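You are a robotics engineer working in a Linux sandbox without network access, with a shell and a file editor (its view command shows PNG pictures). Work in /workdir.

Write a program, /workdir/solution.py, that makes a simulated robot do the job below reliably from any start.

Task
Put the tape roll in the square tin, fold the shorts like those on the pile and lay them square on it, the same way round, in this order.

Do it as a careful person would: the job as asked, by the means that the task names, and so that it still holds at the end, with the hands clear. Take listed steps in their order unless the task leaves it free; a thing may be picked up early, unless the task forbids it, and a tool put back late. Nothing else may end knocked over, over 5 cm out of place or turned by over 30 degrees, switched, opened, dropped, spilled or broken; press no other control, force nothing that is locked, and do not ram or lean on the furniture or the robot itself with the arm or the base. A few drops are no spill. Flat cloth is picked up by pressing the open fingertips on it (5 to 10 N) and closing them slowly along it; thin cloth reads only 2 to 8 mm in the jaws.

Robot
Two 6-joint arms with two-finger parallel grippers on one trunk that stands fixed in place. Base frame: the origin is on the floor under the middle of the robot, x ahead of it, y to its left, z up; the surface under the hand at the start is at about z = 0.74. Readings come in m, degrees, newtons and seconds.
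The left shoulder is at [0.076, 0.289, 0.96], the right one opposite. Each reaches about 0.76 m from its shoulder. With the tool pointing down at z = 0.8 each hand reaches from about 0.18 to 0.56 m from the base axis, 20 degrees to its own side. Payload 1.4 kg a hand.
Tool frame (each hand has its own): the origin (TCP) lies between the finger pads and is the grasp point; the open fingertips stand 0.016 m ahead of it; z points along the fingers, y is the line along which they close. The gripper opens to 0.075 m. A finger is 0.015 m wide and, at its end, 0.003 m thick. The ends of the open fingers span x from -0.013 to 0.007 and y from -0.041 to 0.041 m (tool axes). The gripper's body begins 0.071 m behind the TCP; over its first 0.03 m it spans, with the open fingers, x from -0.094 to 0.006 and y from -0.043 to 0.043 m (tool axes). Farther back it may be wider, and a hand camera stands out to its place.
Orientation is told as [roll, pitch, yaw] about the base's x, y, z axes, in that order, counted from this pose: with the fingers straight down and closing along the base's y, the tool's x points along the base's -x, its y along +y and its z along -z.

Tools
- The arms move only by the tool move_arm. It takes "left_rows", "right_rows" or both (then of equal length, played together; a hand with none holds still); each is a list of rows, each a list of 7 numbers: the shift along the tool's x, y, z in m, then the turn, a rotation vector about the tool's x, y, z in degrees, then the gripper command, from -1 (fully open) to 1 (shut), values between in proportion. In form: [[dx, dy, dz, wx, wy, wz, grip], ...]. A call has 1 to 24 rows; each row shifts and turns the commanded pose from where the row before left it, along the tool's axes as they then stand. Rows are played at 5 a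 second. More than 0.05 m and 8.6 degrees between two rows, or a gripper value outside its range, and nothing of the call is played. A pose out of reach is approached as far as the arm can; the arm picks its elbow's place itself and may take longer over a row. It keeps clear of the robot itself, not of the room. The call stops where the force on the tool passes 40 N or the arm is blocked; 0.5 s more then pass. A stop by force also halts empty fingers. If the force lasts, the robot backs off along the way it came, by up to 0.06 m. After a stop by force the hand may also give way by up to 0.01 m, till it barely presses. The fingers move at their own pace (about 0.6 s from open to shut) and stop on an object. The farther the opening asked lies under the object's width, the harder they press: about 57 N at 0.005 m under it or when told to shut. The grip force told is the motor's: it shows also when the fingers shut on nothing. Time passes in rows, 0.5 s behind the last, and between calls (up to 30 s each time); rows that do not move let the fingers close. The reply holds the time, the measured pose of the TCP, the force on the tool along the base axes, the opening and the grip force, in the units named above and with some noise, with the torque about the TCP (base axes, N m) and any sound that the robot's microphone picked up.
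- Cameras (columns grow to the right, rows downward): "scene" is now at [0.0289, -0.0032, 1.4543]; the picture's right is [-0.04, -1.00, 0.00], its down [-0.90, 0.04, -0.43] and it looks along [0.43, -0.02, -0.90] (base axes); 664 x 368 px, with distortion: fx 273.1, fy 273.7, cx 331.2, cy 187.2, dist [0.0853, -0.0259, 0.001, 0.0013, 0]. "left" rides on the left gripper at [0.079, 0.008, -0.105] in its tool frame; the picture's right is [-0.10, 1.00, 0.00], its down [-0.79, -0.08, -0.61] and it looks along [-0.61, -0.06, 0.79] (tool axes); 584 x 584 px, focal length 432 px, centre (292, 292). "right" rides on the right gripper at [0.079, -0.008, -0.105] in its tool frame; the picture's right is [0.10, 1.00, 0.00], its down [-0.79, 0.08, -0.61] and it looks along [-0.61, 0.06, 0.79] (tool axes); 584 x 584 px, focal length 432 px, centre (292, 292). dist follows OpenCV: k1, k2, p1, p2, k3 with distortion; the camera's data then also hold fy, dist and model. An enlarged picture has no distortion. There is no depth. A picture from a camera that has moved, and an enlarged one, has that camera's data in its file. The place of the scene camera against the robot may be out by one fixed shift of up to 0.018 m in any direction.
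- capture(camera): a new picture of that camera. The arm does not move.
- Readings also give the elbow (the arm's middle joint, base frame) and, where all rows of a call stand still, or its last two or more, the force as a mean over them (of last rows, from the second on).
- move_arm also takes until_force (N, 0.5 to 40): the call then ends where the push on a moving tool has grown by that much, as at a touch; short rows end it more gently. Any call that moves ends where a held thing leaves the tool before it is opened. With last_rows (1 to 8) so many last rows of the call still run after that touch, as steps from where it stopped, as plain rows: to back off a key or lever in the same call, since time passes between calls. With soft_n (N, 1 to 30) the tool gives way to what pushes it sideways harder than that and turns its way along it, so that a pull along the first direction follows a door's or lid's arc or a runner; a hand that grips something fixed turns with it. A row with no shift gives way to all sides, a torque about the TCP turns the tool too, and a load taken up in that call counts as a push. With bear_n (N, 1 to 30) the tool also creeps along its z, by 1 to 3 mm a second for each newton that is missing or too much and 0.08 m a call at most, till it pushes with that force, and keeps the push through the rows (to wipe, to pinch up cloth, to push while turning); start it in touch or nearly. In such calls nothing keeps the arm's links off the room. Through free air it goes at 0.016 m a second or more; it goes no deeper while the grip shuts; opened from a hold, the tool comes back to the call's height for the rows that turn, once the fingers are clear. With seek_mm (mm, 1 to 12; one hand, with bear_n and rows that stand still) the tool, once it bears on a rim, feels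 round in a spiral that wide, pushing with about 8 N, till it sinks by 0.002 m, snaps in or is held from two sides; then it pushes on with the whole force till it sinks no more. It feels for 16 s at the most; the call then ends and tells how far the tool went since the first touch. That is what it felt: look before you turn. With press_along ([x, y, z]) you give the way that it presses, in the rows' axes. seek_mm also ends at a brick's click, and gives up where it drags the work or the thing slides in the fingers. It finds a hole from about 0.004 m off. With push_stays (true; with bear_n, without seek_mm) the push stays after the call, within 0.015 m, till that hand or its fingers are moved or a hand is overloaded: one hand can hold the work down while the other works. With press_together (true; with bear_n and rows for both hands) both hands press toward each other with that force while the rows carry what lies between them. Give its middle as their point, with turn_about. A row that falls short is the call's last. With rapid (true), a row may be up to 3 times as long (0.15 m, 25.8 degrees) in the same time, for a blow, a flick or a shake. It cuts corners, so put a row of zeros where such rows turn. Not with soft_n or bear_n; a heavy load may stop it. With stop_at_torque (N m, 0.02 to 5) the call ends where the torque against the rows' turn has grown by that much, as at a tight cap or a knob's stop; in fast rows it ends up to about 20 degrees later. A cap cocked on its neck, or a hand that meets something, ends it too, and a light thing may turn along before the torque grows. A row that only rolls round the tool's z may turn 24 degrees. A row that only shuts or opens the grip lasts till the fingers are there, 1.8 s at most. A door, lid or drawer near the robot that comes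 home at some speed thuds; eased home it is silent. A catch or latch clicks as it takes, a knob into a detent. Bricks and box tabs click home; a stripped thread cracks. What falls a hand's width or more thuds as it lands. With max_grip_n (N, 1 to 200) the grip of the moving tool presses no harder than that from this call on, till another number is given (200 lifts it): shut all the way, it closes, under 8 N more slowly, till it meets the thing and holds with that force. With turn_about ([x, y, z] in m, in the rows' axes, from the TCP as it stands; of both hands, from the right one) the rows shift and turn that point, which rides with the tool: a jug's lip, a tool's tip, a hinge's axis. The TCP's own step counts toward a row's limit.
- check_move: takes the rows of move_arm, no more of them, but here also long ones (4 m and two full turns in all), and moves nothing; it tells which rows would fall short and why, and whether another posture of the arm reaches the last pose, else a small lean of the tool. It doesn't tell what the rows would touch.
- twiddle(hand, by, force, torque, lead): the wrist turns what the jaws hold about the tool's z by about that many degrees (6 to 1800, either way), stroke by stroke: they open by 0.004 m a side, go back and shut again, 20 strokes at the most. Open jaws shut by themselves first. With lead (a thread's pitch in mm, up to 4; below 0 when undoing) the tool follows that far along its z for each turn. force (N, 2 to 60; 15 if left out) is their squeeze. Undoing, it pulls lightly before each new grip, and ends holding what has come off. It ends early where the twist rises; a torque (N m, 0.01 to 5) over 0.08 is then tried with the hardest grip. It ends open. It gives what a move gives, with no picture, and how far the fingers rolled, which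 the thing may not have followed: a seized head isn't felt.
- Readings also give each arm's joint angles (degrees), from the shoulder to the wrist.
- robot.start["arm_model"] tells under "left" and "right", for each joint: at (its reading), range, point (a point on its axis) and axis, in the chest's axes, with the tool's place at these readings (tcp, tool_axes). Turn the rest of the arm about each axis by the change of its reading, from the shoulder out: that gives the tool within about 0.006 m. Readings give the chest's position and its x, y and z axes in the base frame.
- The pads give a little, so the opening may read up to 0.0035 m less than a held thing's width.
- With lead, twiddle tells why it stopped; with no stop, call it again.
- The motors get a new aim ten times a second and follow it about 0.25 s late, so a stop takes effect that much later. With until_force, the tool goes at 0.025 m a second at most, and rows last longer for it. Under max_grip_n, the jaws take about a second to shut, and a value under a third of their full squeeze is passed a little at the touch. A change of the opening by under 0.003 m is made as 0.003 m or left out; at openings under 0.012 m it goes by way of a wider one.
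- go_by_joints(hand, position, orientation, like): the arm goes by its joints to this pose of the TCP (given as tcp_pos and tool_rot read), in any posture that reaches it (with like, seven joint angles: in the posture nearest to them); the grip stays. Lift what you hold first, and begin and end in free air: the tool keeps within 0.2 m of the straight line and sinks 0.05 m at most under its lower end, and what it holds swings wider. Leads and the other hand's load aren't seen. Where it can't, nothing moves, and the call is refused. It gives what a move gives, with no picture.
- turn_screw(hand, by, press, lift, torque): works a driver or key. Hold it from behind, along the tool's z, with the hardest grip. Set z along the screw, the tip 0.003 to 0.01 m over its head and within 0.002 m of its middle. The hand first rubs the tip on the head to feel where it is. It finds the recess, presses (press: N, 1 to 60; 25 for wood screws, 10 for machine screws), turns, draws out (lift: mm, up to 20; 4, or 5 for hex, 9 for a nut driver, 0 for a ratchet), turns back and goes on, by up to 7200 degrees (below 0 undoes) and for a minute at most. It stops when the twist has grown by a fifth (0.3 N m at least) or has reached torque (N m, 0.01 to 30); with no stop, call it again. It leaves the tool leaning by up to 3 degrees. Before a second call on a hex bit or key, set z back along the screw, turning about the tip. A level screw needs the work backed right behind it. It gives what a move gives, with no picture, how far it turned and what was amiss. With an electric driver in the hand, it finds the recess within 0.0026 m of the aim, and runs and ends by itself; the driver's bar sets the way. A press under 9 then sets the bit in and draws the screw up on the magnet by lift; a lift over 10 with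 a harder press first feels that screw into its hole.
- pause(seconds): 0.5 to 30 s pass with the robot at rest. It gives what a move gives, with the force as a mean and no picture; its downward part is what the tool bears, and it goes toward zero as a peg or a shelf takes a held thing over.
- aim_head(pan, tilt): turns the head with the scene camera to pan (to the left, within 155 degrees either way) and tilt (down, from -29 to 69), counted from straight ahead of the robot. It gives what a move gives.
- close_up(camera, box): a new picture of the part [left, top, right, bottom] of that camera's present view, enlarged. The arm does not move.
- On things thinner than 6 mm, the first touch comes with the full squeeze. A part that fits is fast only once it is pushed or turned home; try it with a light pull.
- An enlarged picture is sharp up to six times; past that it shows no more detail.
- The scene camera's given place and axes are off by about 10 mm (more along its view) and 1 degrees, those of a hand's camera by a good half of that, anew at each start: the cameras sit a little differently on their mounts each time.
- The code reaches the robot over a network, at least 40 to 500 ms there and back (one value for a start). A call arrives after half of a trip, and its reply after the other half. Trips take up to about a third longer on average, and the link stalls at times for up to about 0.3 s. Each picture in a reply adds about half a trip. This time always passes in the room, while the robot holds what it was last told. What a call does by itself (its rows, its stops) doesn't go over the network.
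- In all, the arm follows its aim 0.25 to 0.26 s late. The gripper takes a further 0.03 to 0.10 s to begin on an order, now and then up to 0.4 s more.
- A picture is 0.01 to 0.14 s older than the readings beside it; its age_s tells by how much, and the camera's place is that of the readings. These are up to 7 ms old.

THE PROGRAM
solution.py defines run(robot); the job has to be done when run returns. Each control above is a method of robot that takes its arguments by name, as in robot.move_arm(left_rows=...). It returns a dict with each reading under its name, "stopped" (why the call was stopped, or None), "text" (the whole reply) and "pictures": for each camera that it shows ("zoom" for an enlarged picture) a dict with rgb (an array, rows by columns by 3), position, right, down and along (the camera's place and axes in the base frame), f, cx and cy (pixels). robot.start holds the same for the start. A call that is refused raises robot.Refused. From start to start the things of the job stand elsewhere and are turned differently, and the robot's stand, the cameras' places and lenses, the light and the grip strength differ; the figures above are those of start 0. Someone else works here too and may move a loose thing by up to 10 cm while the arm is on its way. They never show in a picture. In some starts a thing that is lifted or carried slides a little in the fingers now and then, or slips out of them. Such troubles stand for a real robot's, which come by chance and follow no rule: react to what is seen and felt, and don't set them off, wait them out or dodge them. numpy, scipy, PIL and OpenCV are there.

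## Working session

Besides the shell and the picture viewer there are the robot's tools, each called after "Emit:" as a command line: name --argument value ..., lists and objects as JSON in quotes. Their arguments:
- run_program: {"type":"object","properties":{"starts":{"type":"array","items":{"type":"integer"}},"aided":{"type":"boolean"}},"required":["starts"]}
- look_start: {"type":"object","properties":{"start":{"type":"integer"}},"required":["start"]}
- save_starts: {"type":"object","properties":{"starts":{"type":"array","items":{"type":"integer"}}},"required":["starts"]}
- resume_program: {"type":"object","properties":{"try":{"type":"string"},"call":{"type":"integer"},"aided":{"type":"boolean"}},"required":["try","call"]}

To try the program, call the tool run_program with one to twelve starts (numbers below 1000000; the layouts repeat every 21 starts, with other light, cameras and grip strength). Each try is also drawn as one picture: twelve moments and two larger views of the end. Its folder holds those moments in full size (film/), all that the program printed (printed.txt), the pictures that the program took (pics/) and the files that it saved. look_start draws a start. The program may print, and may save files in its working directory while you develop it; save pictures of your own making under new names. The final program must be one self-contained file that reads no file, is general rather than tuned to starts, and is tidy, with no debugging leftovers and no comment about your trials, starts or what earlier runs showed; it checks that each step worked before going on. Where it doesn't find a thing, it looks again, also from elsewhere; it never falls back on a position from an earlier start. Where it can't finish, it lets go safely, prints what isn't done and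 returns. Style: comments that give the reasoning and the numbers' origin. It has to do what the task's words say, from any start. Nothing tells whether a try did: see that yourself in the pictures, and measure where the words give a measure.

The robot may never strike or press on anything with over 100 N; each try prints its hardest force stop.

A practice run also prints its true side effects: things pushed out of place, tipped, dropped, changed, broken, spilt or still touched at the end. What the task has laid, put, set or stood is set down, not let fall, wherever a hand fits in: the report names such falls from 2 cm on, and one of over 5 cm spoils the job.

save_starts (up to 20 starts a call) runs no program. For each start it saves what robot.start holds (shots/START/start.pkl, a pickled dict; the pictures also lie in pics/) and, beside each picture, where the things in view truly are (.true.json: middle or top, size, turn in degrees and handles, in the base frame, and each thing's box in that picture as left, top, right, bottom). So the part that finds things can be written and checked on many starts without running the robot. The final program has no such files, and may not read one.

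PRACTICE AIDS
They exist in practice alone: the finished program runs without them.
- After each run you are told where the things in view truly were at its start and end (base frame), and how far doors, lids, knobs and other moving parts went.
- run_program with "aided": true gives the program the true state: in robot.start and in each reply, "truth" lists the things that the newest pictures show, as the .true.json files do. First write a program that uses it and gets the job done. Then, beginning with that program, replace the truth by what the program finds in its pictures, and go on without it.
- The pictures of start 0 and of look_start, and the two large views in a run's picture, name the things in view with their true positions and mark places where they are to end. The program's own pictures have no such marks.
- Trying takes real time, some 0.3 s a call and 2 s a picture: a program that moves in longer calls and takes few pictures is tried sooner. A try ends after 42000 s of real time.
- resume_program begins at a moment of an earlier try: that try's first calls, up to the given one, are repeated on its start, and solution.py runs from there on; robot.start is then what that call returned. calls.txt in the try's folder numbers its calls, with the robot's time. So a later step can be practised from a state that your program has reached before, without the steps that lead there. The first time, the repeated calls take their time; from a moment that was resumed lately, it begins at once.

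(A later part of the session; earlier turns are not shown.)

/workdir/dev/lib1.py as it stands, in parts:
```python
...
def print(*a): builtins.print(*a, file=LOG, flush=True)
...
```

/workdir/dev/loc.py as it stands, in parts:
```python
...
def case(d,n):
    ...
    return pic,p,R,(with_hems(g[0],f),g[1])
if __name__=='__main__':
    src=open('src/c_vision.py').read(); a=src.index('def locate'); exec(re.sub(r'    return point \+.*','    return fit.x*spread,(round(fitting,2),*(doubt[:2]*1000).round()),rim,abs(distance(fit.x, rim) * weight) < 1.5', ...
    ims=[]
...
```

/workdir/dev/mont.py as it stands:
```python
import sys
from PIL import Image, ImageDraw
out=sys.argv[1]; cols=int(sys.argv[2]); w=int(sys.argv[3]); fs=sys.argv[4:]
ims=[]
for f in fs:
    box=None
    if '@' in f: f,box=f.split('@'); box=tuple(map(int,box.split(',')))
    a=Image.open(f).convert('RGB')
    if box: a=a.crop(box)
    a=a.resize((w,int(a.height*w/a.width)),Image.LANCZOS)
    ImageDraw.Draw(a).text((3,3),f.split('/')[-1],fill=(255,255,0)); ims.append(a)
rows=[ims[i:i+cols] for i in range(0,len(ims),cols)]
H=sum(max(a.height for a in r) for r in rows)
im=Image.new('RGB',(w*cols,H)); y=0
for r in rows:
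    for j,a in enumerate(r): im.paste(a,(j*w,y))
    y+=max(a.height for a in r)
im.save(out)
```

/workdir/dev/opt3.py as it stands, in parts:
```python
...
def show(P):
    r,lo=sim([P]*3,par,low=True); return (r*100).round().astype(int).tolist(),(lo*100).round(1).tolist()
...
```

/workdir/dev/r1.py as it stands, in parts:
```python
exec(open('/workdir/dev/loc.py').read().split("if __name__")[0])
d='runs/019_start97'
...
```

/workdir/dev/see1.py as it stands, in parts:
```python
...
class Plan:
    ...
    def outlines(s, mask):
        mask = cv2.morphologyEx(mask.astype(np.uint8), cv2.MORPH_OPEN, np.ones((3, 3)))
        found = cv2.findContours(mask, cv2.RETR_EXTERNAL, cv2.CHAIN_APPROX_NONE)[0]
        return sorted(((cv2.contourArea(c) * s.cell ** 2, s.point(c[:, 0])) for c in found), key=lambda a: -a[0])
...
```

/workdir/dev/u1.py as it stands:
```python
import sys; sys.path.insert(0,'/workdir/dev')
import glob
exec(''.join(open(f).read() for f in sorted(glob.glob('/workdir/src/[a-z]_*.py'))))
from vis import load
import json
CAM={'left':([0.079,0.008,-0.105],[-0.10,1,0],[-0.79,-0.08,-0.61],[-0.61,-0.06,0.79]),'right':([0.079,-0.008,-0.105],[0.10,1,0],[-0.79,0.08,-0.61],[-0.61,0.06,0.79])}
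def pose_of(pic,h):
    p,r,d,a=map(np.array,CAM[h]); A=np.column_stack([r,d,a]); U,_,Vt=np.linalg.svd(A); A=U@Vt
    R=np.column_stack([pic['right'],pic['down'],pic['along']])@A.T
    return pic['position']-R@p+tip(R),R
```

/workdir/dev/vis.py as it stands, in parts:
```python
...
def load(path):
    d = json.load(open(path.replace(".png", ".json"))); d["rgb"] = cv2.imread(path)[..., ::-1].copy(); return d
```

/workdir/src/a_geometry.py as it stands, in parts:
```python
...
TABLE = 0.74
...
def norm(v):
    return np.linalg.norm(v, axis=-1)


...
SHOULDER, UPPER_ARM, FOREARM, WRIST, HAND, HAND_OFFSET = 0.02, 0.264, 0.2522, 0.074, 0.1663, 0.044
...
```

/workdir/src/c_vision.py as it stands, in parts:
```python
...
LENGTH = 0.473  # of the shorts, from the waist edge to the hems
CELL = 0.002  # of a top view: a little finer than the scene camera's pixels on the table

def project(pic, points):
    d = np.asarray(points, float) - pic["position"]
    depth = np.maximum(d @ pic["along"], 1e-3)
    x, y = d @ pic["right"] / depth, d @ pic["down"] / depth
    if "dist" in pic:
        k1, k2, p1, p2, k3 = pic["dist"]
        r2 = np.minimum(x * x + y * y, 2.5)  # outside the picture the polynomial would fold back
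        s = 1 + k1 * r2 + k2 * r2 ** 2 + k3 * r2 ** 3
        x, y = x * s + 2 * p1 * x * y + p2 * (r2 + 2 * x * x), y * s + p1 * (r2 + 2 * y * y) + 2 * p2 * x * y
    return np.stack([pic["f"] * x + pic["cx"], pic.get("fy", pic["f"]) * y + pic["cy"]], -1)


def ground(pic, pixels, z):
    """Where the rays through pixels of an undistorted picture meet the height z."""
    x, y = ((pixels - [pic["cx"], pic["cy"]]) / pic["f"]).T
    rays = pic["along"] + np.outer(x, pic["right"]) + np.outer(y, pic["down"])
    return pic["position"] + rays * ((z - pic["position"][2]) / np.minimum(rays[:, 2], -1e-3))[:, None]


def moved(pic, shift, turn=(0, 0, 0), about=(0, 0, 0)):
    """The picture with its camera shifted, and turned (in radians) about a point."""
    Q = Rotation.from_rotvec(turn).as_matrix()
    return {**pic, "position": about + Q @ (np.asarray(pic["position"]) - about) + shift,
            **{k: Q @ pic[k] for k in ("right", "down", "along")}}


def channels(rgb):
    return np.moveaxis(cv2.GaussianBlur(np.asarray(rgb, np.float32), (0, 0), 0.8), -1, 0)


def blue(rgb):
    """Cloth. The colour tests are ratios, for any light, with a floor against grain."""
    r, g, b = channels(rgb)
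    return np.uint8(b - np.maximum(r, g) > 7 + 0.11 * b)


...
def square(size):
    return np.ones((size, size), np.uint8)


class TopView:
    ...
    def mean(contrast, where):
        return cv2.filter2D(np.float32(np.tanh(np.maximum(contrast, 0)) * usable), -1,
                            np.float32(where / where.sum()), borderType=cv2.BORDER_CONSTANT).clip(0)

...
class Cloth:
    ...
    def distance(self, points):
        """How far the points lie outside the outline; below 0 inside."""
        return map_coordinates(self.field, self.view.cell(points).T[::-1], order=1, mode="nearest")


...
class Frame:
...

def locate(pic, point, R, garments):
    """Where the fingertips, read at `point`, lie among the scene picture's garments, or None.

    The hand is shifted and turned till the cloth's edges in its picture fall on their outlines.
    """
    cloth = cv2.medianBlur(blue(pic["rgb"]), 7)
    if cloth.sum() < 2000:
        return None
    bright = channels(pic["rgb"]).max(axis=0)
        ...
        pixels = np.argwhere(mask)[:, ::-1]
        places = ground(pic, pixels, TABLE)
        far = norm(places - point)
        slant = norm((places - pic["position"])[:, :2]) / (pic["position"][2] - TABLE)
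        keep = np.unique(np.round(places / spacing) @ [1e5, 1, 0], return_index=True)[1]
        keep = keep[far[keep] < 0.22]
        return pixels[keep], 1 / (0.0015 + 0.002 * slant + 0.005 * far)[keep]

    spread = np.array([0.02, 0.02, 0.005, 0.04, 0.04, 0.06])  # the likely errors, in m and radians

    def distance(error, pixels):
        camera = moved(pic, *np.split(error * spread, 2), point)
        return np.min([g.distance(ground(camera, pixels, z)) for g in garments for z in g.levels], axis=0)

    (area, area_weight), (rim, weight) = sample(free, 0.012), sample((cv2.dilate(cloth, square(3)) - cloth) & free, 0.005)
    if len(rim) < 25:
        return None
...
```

Emit:
resume_program --try "019_start84" --call 46 --aided true

```text
start 84: the program ran to its end; ended at 117 s after 31 calls; force stops 0; side effects: ws shorts is still touched; picture: runs/020_start84/film.png
truly, at the start (base frame, m): tape roll middle [0.384, -0.188, 0.749], turned -75.0 degrees; tin top [0.383, -0.368, 0.744], turned -93.0 degrees; blue work shorts middle [0.534, 0.186, 0.743], its own corners (two of the hem, then the upper outer ends) [[0.312, 0.514, 0.747], [0.281, -0.119, 0.746], [0.765, -0.025, 0.747], [0.784, 0.368, 0.751]], the middle of its top edge [0.776, 0.174, 0.742], 100% lying open; square tin middle [0.383, -0.368, 0.755], turned -93.0 degrees; folded work shorts middle [0.675, -0.322, 0.764], turned -88.0 degrees; folded work shorts middle [0.669, -0.332, 0.748], turned -90.0 degrees
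truly, at the end (base frame, m): tape roll middle [0.384, -0.188, 0.749], turned -75.0 degrees; tin top [0.383, -0.368, 0.744], turned -93.0 degrees; blue work shorts middle [0.489, 0.052, 0.892], its own corners (two of the hem, then the upper outer ends) [[0.399, -0.074, 0.842], [0.442, -0.095, 0.81], [0.54, -0.015, 0.742], [0.549, -0.006, 0.752]], the middle of its top edge [0.572, 0.171, 0.749], 12% lying open; square tin middle [0.383, -0.368, 0.755], turned -93.0 degrees; folded work shorts middle [0.675, -0.322, 0.764], turned -88.0 degrees; folded work shorts middle [0.669, -0.332, 0.748], turned -90.0 degrees
```

```bash
cd /workdir; d=$(ls -d runs/020*); cat $d/log.txt; python dev/mont.py z.png 4 400 $d/pics/*zoom.png
```

```text
span 0.19046865956823802
0.82 HL(-14.1,-25.6,-0.9) HR(-16.2,-25.2,-2.3) WR(26.6,-15.2,-2.1) WL(26.0,-14.2,-0.8) N(26.6,3.7,-0.3) w (75,63) err (-0,-9) F [np.float64(-3.0), np.float64(2.1)] dz (14)
hang -15 p30 HL(-6.3,-22.0,-15.1) HR(0.6,-21.6,-18.6) WR(10.0,-13.0,-24.3) WL(9.8,-12.1,-23.1) N(12.1,5.8,-23.5) w (75,61) err (-4,10) F [np.float64(1.0), np.float64(4.2)] dz (22)
hang -15 p65 HL(-5.9,-19.0,-16.2) HR(-2.3,-20.6,-19.1) WR(10.1,-12.9,-24.3) WL(10.3,-12.1,-23.2) N(11.6,5.8,-23.5) w (75,63) err (-5,11) F [np.float64(-0.6), np.float64(2.0)] dz (23)
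hang 0 HL(-6.3,-19.9,-15.8) HR(-2.9,-21.4,-18.9) WR(10.2,-13.5,-24.4) WL(10.5,-12.7,-23.3) N(11.5,5.1,-23.6) w (75,63) err (-7,13) F [np.float64(-1.5), np.float64(2.9)] dz (21)
hang 0.012 HL(-6.8,-21.4,-15.6) HR(-3.0,-22.6,-18.8) WR(9.1,-14.3,-24.5) WL(9.4,-13.5,-23.4) N(10.9,4.6,-24.0) w (75,63) err (-8,13) F [np.float64(-2.4), np.float64(3.3)] dz (22)
hang 0.024 HL(-6.6,-21.8,-15.7) HR(-2.7,-23.0,-18.9) WR(8.7,-14.8,-24.7) WL(9.2,-14.0,-23.6) N(10.9,4.0,-24.1) w (75,63) err (-9,15) F [np.float64(-1.4), np.float64(4.8)] dz (21)
hang 0.036 HL(-6.4,-22.3,-15.7) HR(-2.3,-23.5,-18.8) WR(8.7,-15.1,-24.7) WL(9.2,-14.2,-23.6) N(10.8,3.7,-24.1) w (75,63) err (-13,18) F [np.float64(-2.8), np.float64(6.1)] dz (20)
hang 12 HL(-6.3,-21.6,-15.9) HR(-2.3,-22.8,-19.0) WR(8.5,-14.5,-24.7) WL(9.0,-13.7,-23.6) N(11.0,4.2,-24.0) w (75,63) err (-6,9) F [np.float64(0.1), np.float64(-3.3)] dz (22)
roll 20 HL(-4.8,-20.6,-16.1) HR(-1.5,-21.6,-19.1) WR(8.3,-14.5,-24.2) WL(8.5,-13.6,-23.0) N(10.4,4.2,-23.8) w (75,63) err (-6,12) F [np.float64(-1.9), np.float64(3.2)] dz (20)
roll -20 HL(-6.1,-20.1,-15.1) HR(-1.7,-22.0,-18.3) WR(7.6,-13.5,-25.1) WL(8.4,-12.5,-24.1) N(9.8,5.3,-24.4) w (77,63) err (-16,23) F [np.float64(-0.5), np.float64(0.7)] dz (19)
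```

View /workdir/z.png

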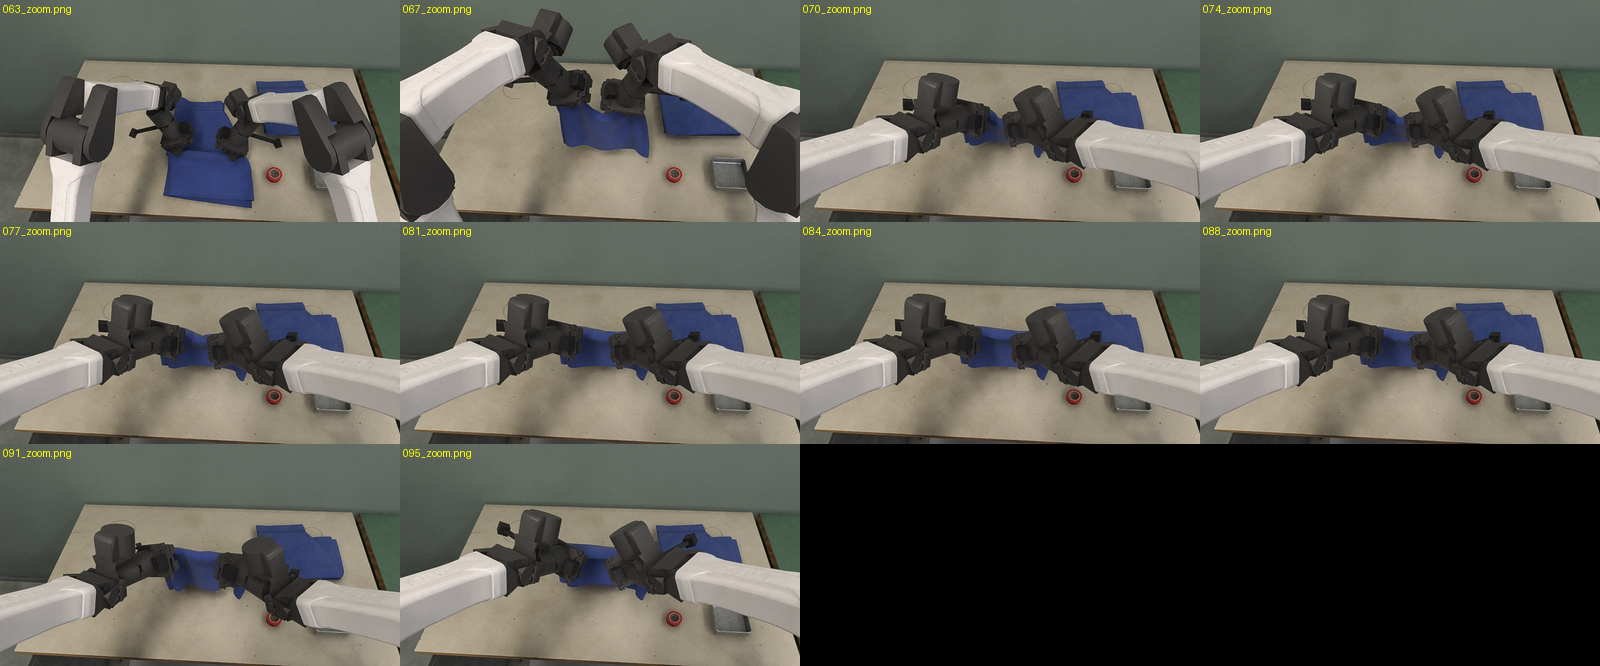

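```bash
cd /workdir && cat > dev/loc2.py <<'E'
"""variants of locate on the sightings at the pile"""
exec(open('/workdir/dev/loc.py').read().split("if __name__")[0])
src=open('src/c_vision.py').read(); a=src.index('def locate'); base_src=re.sub(r'    return point \+.*','    return fit.x*spread,(round(fitting,2),*(doubt[:3]*1000).round()),rim,abs(distance(fit.x, rim) * weight) < 1.5',src[a:])
def variant(far,z):
    g=dict(globals()); exec(base_src.replace('< 0.22',f'< {far}').replace('0.02, 0.02, 0.005, 0.04, 0.04',f'0.02, 0.02, {z}, 0.05, 0.05'),g); return g['locate']
ims=[]
for d in sorted(glob.glob('runs/019_*'),key=lambda d:int(d.split('start')[1])):
    seen=set()
    for f in sorted(glob.glob(d+'/pics/0[2-9]*_[lr]*.png')):
        h=f.split('_')[-1][:-4]; p,R=pose_of(load(f),h)
        if R[2,2]<-0.7 or h in seen or (h=='left' and 'right' not in ' '.join(glob.glob(f'{d}/pics/{int(f.split("/")[-1][:3])+1:03d}*'))): continue
        seen.add(h); pic,p,R,g=case(d,f.split('/')[-1][:3]); out=[]
        for v in ((0.22,0.005),(0.5,0.02)):
            e,fit,rim,ok=variant(*v)(pic,p,R,g); out.append(f"{(e*[1000,1000,1000,57,57,57]).round().astype(int)} {fit[0]} {np.int32(fit[1:])}")
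        print(d[-3:],h[0],*out,sep=' | '); cam=moved(pic,e[:3],e[3:],p); im=np.uint8(255*(pic['rgb']/255)**0.7)
        for c in g:
            for z in c.levels:
                o=c.outline+z*Z; o=o[(o-cam['position'])@cam['along']>0.03]
                for q in project(cam,o): cv2.circle(im,tuple(np.int32(np.clip(q,-9,999))),1,(255,255,0))
        for q,k in zip(rim,ok): cv2.circle(im,tuple(map(int,q)),2,(0,255,0) if k else (255,0,0),-1)
        cv2.putText(im,d[-3:]+h[0],(3,20),0,0.7,(255,0,0),2); ims.append(cv2.resize(im,(380,380),interpolation=cv2.INTER_AREA))
ims=ims[:12]
cv2.imwrite('m0.png',np.vstack([np.hstack(ims[i:i+4]) for i in range(0,len(ims),4)])[...,::-1])
E
python dev/loc2.py
```

```text
t84 | l | [-4  4 -1  0 -1  1] 1.0 [4 3 2] | [-1 -1 -3  1  2  0] 1.0 [2 2 2]
t84 | r | [-5 10  4  0 -4  0] 1.0 [2 3 2] | [-5 15  0  0 -5 -1] 0.89 [1 1 1]
t88 | l | [  7 -23  -1   0  -1  -2] 0.78 [3 2 1] | [ 7  0 18 -3 -2 -5] 0.9 [2 2 2]
t88 | r | [ 7 14  1  0 -3 -1] 1.0 [2 2 2] | [10  8  7  1 -2  0] 0.92 [1 1 1]
t90 | l | [-37 -23  -1  -1   1   1] 1.0 [3 3 2] | [-52  -8   8  -5  -2  -1] 0.72 [2 2 2]
t90 | r | [-52  23  -1   3   1  -2] 1.0 [3 2 2] | [-45  27 -10   2   0  -3] 1.0 [2 2 1]
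t91 | l | [-10  -4   0   0   0  -1] 1.0 [3 2 2] | [ -2  -8 -10  -3   2  -3] 0.98 [2 2 1]
t91 | r | [-20  -7  -1   1   0  -3] 0.98 [2 3 2] | [-15   2  -6   2   4  -3] 0.98 [1 2 1]
t96 | l | [-24   3  -1   1   1   0] 1.0 [2 2 2] | [-23   1  -5  -2   1  -1] 0.95 [1 1 1]
t96 | r | [-22  10  -1   0   0   0] 1.0 [4 4 3] | [-11  22 -16   0   1  -1] 1.0 [2 2 3]
t97 | l | [ 0  4 -2  1 -1 -1] 1.0 [3 3 3] | [ 2  4  3  4  1 -1] 0.99 [2 1 2]
t97 | r | [-8 -6 -3  0  1  2] 0.98 [3 2 2] | [  0   8 -24   2   8   3] 1.0 [2 1 2]
102 | l | [ 7 17 -2  0 -2  1] 1.0 [3 3 2] | [ 17   3 -14   3   1   0] 1.0 [2 3 3]
102 | r | [ 1  5  2 -1 -3  1] 0.97 [3 3 2] | [ 3  6  3 -1 -2 -1] 0.99 [2 1 1]
```

View /workdir/m0.png

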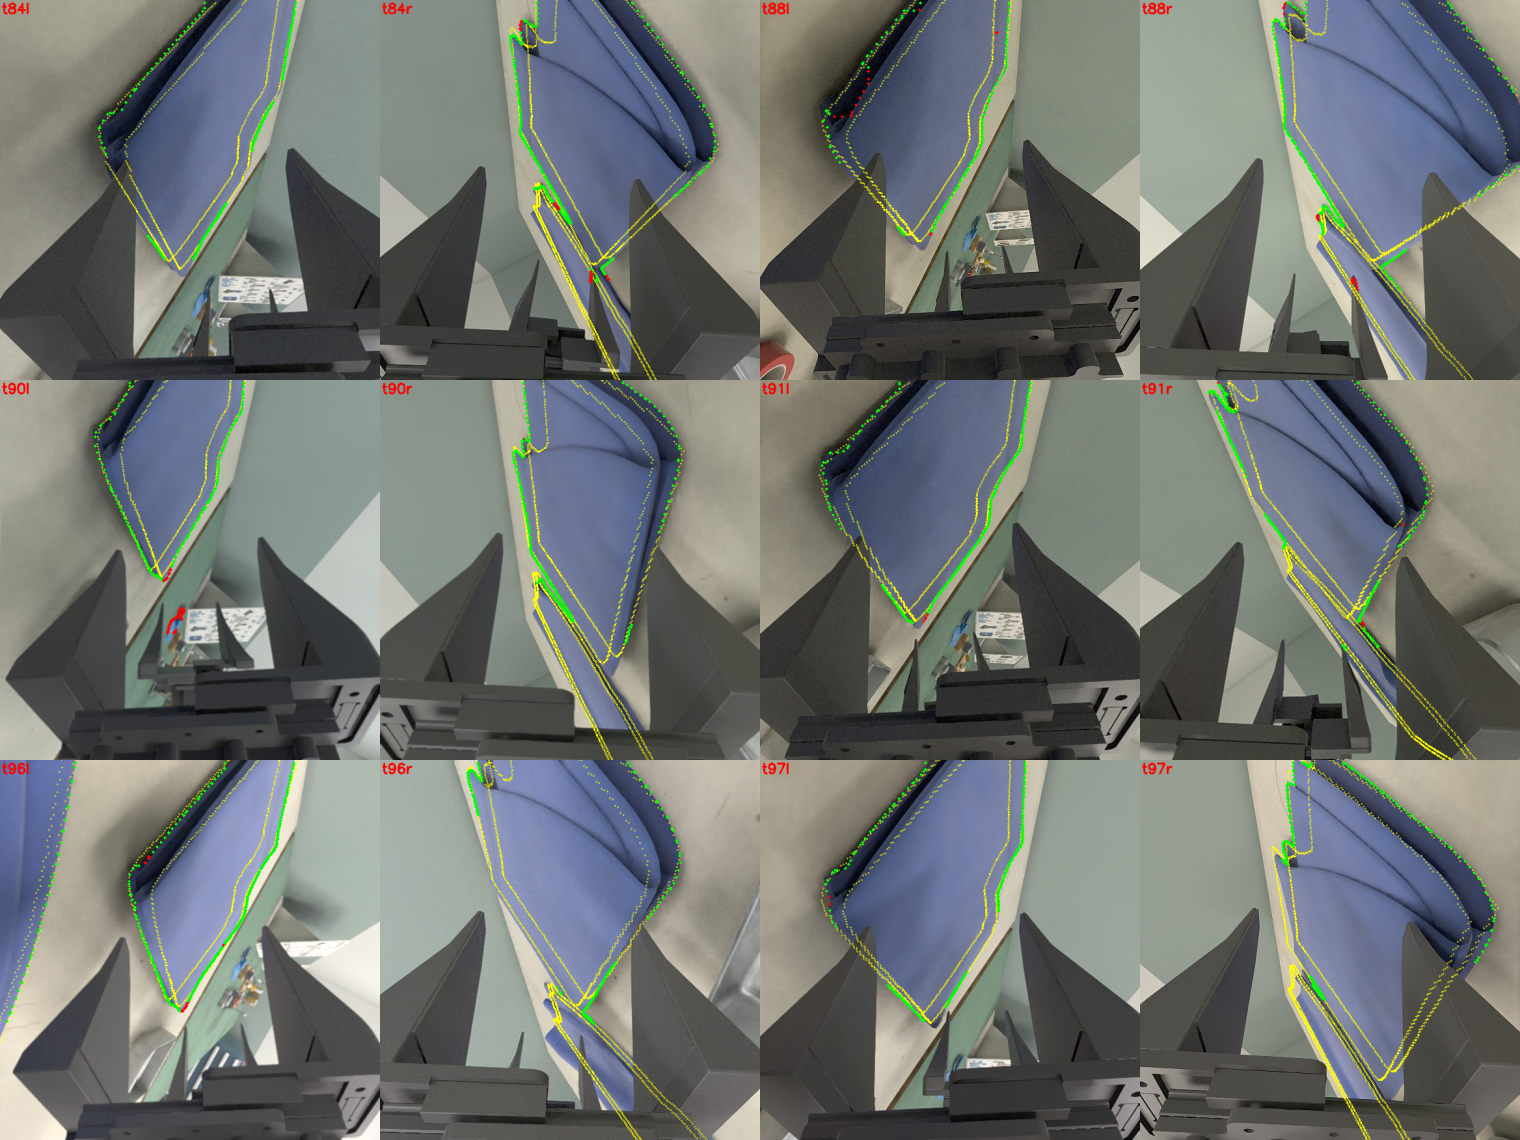

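```bash
cd /workdir && python - <<'E'
import re
s=open('src/c_vision.py').read()
a=s.index('def locate')
s=s[:a]+'''def cloth_mask(pic):
    """The cloth in a hand's picture, and where it could show."""
    cloth = cv2.medianBlur(blue(pic["rgb"]), 7)
    bright = channels(pic["rgb"]).max(axis=0)
    bright /= np.median(bright[cloth > 0]) if cloth.any() else 255
    # The gaps between layers are too dark to show a colour.
    cloth |= cv2.morphologyEx(cloth, cv2.MORPH_CLOSE, square(31)) & (bright < 0.5)
    patches = cv2.connectedComponents(1 - cloth)[1]
    cloth |= (np.bincount(patches.ravel(), (bright < 0.5).ravel() - 0.9) > 0)[patches]
    if pic["position"][0] > PLATE + 0.04:
        return cloth, pic["free"]
    plate = cv2.morphologyEx(np.uint8(bright < 0.8) & ~blue(pic["rgb"]), cv2.MORPH_OPEN, square(21))
    return cloth, pic["free"] & ~cv2.dilate(plate, square(21))


def locate(pic, point, R, garments):
    """The true pose, among the scene picture's garments, of a hand that reads (point, R), or None.

    The hand is shifted, and turned about its wrist, where most of its error
    arises, till the cloth's edges in its picture fall on their outlines.
    """
    cloth, free = cloth_mask(pic)
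    wrist = point - (HAND + WRIST / 2) * R[:, 2]

    def sample(mask, spacing):
        """Pixels evenly spaced on the table. Slant (the cloth's height) and distance make them less sure."""
        pixels = np.argwhere(mask)[:, ::-1]
        places = ground(pic, pixels, TABLE)
        far = norm(places - point)
        slant = norm((places - pic["position"])[:, :2]) / (pic["position"][2] - TABLE)
        keep = np.unique(np.round(places / spacing) @ [1e5, 1, 0], return_index=True)[1]
        keep = keep[far[keep] < 0.45]
        return pixels[keep], 1 / (0.0015 + 0.003 * slant + 0.005 * far)[keep]

    spread = np.array([0.02, 0.02, 0.006, 0.05, 0.05, 0.06])  # the likely errors, in m and radians

    def distance(error, pixels):
        camera = moved(pic, *np.split(error * spread, 2), wrist)
        return np.min([g.distance(ground(camera, pixels, z)) for g in garments for z in g.levels], axis=0)

    (area, area_weight), (rim, weight) = sample(free, 0.012), sample((cv2.dilate(cloth, square(3)) - cloth) & free, 0.005)
    if len(rim) < 25:
        return None
    sign = np.where(cloth[area[:, 1], area[:, 0]], 1, -1)
    steps = np.arange(-3, 3.1, 0.5)
    guess = min((np.array([x, y, 0, 0, 0, 0]) for x in steps for y in steps),
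                key=lambda error: np.clip(distance(error, area) * sign, 0, 0.01) @ area_weight + error @ error)

    def misfit(error):
        """Neighbours on an edge err alike, so each counts half; the arctangent mutes strays."""
        return np.r_[np.arctan(distance(error, rim) * weight / 2), error]

    fit = min((least_squares(misfit, guess + [x, y, 0, 0, 0, 0], max_nfev=25) for x in (-1.5, 0, 1.5) for y in (-1, 0, 1)),
              key=lambda f: f.cost)
    shift, turn = np.split(fit.x * spread, 2)
    Q = Rotation.from_rotvec(turn).as_matrix()
    fitting = np.mean(abs(distance(fit.x, rim) * weight) < 1.5)
    effect = np.c_[np.eye(3), np.cross(np.eye(3), point - wrist).T] * spread
    doubt = np.sqrt(np.diag(effect @ np.linalg.inv(fit.jac.T @ fit.jac) @ effect.T))  # large along a lone straight edge
    return (wrist + shift + Q @ (point - wrist), Q @ R) if fitting > 0.7 and doubt.max() < 0.009 else None
'''
s=s.replace('CELL = 0.002  #','PLATE = 0.16  # the dark plate that carries the arms juts out this far, 0.11 above the table\nCELL = 0.002  #')
open('src/c_vision.py','w').write(s)
s=open('dev/loc.py').read()
a=s.index("if __name__")
s=s[:a]+'''src=open('src/c_vision.py').read(); exec(re.sub(r'    return \\(wrist \\+.*','    return np.r_[wrist+shift+Q@(point-wrist)-point,turn],(round(fitting,2),*np.int32(doubt*1000+.5)),rim,abs(distance(fit.x, rim) * weight) < 1.5',src[src.index('def locate'):]).replace('def locate','def locate2'))
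def draw(arg):
    d,n=arg.split(':'); pic,p,R,g=case('runs/'+d.replace('s','_start'),n); r=locate2(pic,p,R,g); im=np.uint8(255*(pic['rgb']/255)**0.7); txt=arg+' None'
    if r is not None:
        e,fit,rim,ok=r; txt=' '.join(map(str,(arg,(e*[1000,1000,1000,57,57,57]).round().astype(int),'tx',round(e[3:]@R[:,0]*57,1),*fit,len(rim)))); cam=moved(pic,e[:3],e[3:],p)
        for c in g:
            for z in c.levels:
                o=c.outline+z*Z; o=o[(o-cam['position'])@cam['along']>0.03]
                for q in project(cam,o): cv2.circle(im,tuple(np.int32(np.clip(q,-9,999))),1,(255,255,0))
        for q,k in zip(rim,ok): cv2.circle(im,tuple(map(int,q)),2,(0,255,0) if k else (255,0,0),-1)
    cv2.putText(im,arg,(3,20),0,0.7,(255,0,0),2); return txt,cv2.resize(im,(380,380),interpolation=cv2.INTER_AREA)
if __name__=='__main__':
    from multiprocessing import Pool
    args=[]
    for a in sys.argv[1:]:
        args+=[a] if ':' in a else [f"{a}:{int(f.split('/')[-1][:3])}" for f in sorted(glob.glob('runs/'+a.replace('s','_start')+'/pics/*_[lr]*.png'))[4:]]
    out=Pool(4).map(draw,args); print('\\n'.join(t for t,_ in out)); ims=[i for _,i in out][:16]
    while len(ims)%4: ims.append(ims[0]*0)
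    cv2.imwrite('m0.png',np.vstack([np.hstack(ims[i:i+4]) for i in range(0,len(ims),4)])[...,::-1])
'''
open('dev/loc.py','w').write(s)
E
nproc; time python dev/loc.py 019s93:16 019s93:19 019s88 019s90 019s97 019s102 019s91 | tr -s ' '
```

```text
2
019s93:16 None
019s93:19 [-2 7 0 0 0 2] tx -0.3 1.0 7 2 4 46
019s88:16 [ 11 -12 0 -1 -1 -2] tx 0.9 1.0 1 1 3 58
019s88:19 [20 -2 0 0 -1 -2] tx -0.1 1.0 1 1 4 58
019s88:23 [20 -2 0 0 -1 -2] tx -0.2 1.0 2 1 4 57
019s88:41 [ 0 -2 17 -3 -2 -3] tx -2.9 0.93 2 2 1 162
019s88:42 [ 9 10 4 1 -2 -1] tx 2.4 1.0 2 1 1 263
019s88:45 [ 0 -9 15 -3 -3 -2] tx -3.2 0.85 2 1 1 218
019s88:50 [ 17 -22 2 -1 -5 -1] tx -4.4 0.91 2 1 1 145
019s88:51 [ 9 5 1 0 0 -1] tx 0.7 1.0 3 1 2 110
019s88:54 [ 17 -22 1 -1 -5 -2] tx -3.5 0.92 3 2 1 145
019s90:15 [-27 -11 0 -1 0 -2] tx 1.0 1.0 2 2 3 57
019s90:19 [-30 -8 4 -2 -3 -1] tx 2.0 1.0 1 2 2 100
019s90:23 [-9 -4 0 0 1 -2] tx -0.4 1.0 2 2 3 67
019s90:40 [-56 -9 14 -4 -2 0] tx -2.7 0.82 2 3 1 209
019s90:41 [-47 21 -2 1 1 -2] tx -0.2 1.0 2 2 1 253
019s90:44 [-50 -7 11 -4 -2 -1] tx -2.9 0.92 3 2 1 189
019s90:45 [-50 29 -2 1 1 -1] tx -0.1 0.97 3 1 1 281
019s90:50 [-20 -25 2 0 -3 -3] tx -0.9 0.89 2 2 1 171
019s90:51 [-30 11 -3 -2 0 -5] tx 2.0 1.0 2 4 2 116
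019s90:54 [-17 -25 1 0 -3 -4] tx -0.8 0.91 2 2 1 181
019s90:55 [-32 12 -3 -3 1 -4] tx 1.1 1.0 2 1 1 127
019s97:16 [-2 9 -1 1 0 -3] tx -0.7 1.0 2 2 3 60
019s97:20 [ 0 -10 0 -1 0 -3] tx 0.7 1.0 1 1 4 56
019s97:38 [ 2 1 -1 4 0 -1] tx 0.1 1.0 3 2 1 187
019s97:39 [ -1 10 -23 0 7 3] tx -6.4 0.98 2 1 1 132
019s97:44 [-8 -6 -4 1 0 -3] tx 1.3 1.0 2 1 1 171
019s97:45 [-19 -36 -7 -4 4 0] tx -3.9 0.97 2 1 1 154
019s97:48 [-19 -39 -7 -5 4 0] tx -4.2 1.0 2 1 1 144
019s102:15 [15 16 -1 1 -2 -2] tx -1.2 1.0 1 2 3 51
019s102:19 [17 15 -1 2 -1 -3] tx -1.6 1.0 1 2 2 56
019s102:23 [ 8 -32 0 -2 -1 -3] tx 2.2 1.0 1 2 4 48
019s102:26 [ 9 -34 0 -2 -1 -3] tx 2.3 1.0 2 1 4 61
019s102:44 [12 8 -9 1 2 1] tx 1.7 1.0 2 2 1 81
019s102:45 [ 4 5 3 -1 -2 0] tx 1.4 1.0 2 1 1 240
019s102:50 [ -1 -14 -10 4 0 -2] tx 1.2 1.0 2 1 1 166
019s102:51 [ 11 -10 -1 1 0 2] tx -1.1 0.99 2 1 1 141
019s91:15 [-2 -2 0 -1 0 1] tx 0.7 1.0 2 2 3 61
019s91:19 [ 11 -31 0 -2 -1 2] tx 2.4 1.0 1 2 4 45
019s91:23 [ 12 -33 1 -2 -1 1] tx 2.6 1.0 1 1 3 57
019s91:40 [-5 -6 -5 -3 3 -2] tx 2.6 0.99 2 2 1 251
019s91:41 [-17 -5 -1 2 3 -2] tx -0.5 1.0 2 2 1 141
019s91:45 [-14 -3 -2 1 2 -2] tx -0.8 0.95 2 2 1 132
019s91:50 [ -4 -26 -1 -1 0 1] tx -0.5 0.9 1 1 1 143
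019s91:51 [ 1 -19 -4 -3 5 -2] tx -3.5 1.0 2 2 1 161
019s91:54 [ -1 -27 1 -1 0 1] tx 0.0 0.99 2 2 1 149
019s91:55 [ 0 -21 -4 -3 4 -2] tx -2.9 1.0 2 2 1 135
real	0m22.831s
user	0m40.331s
sys	0m4.179s
```

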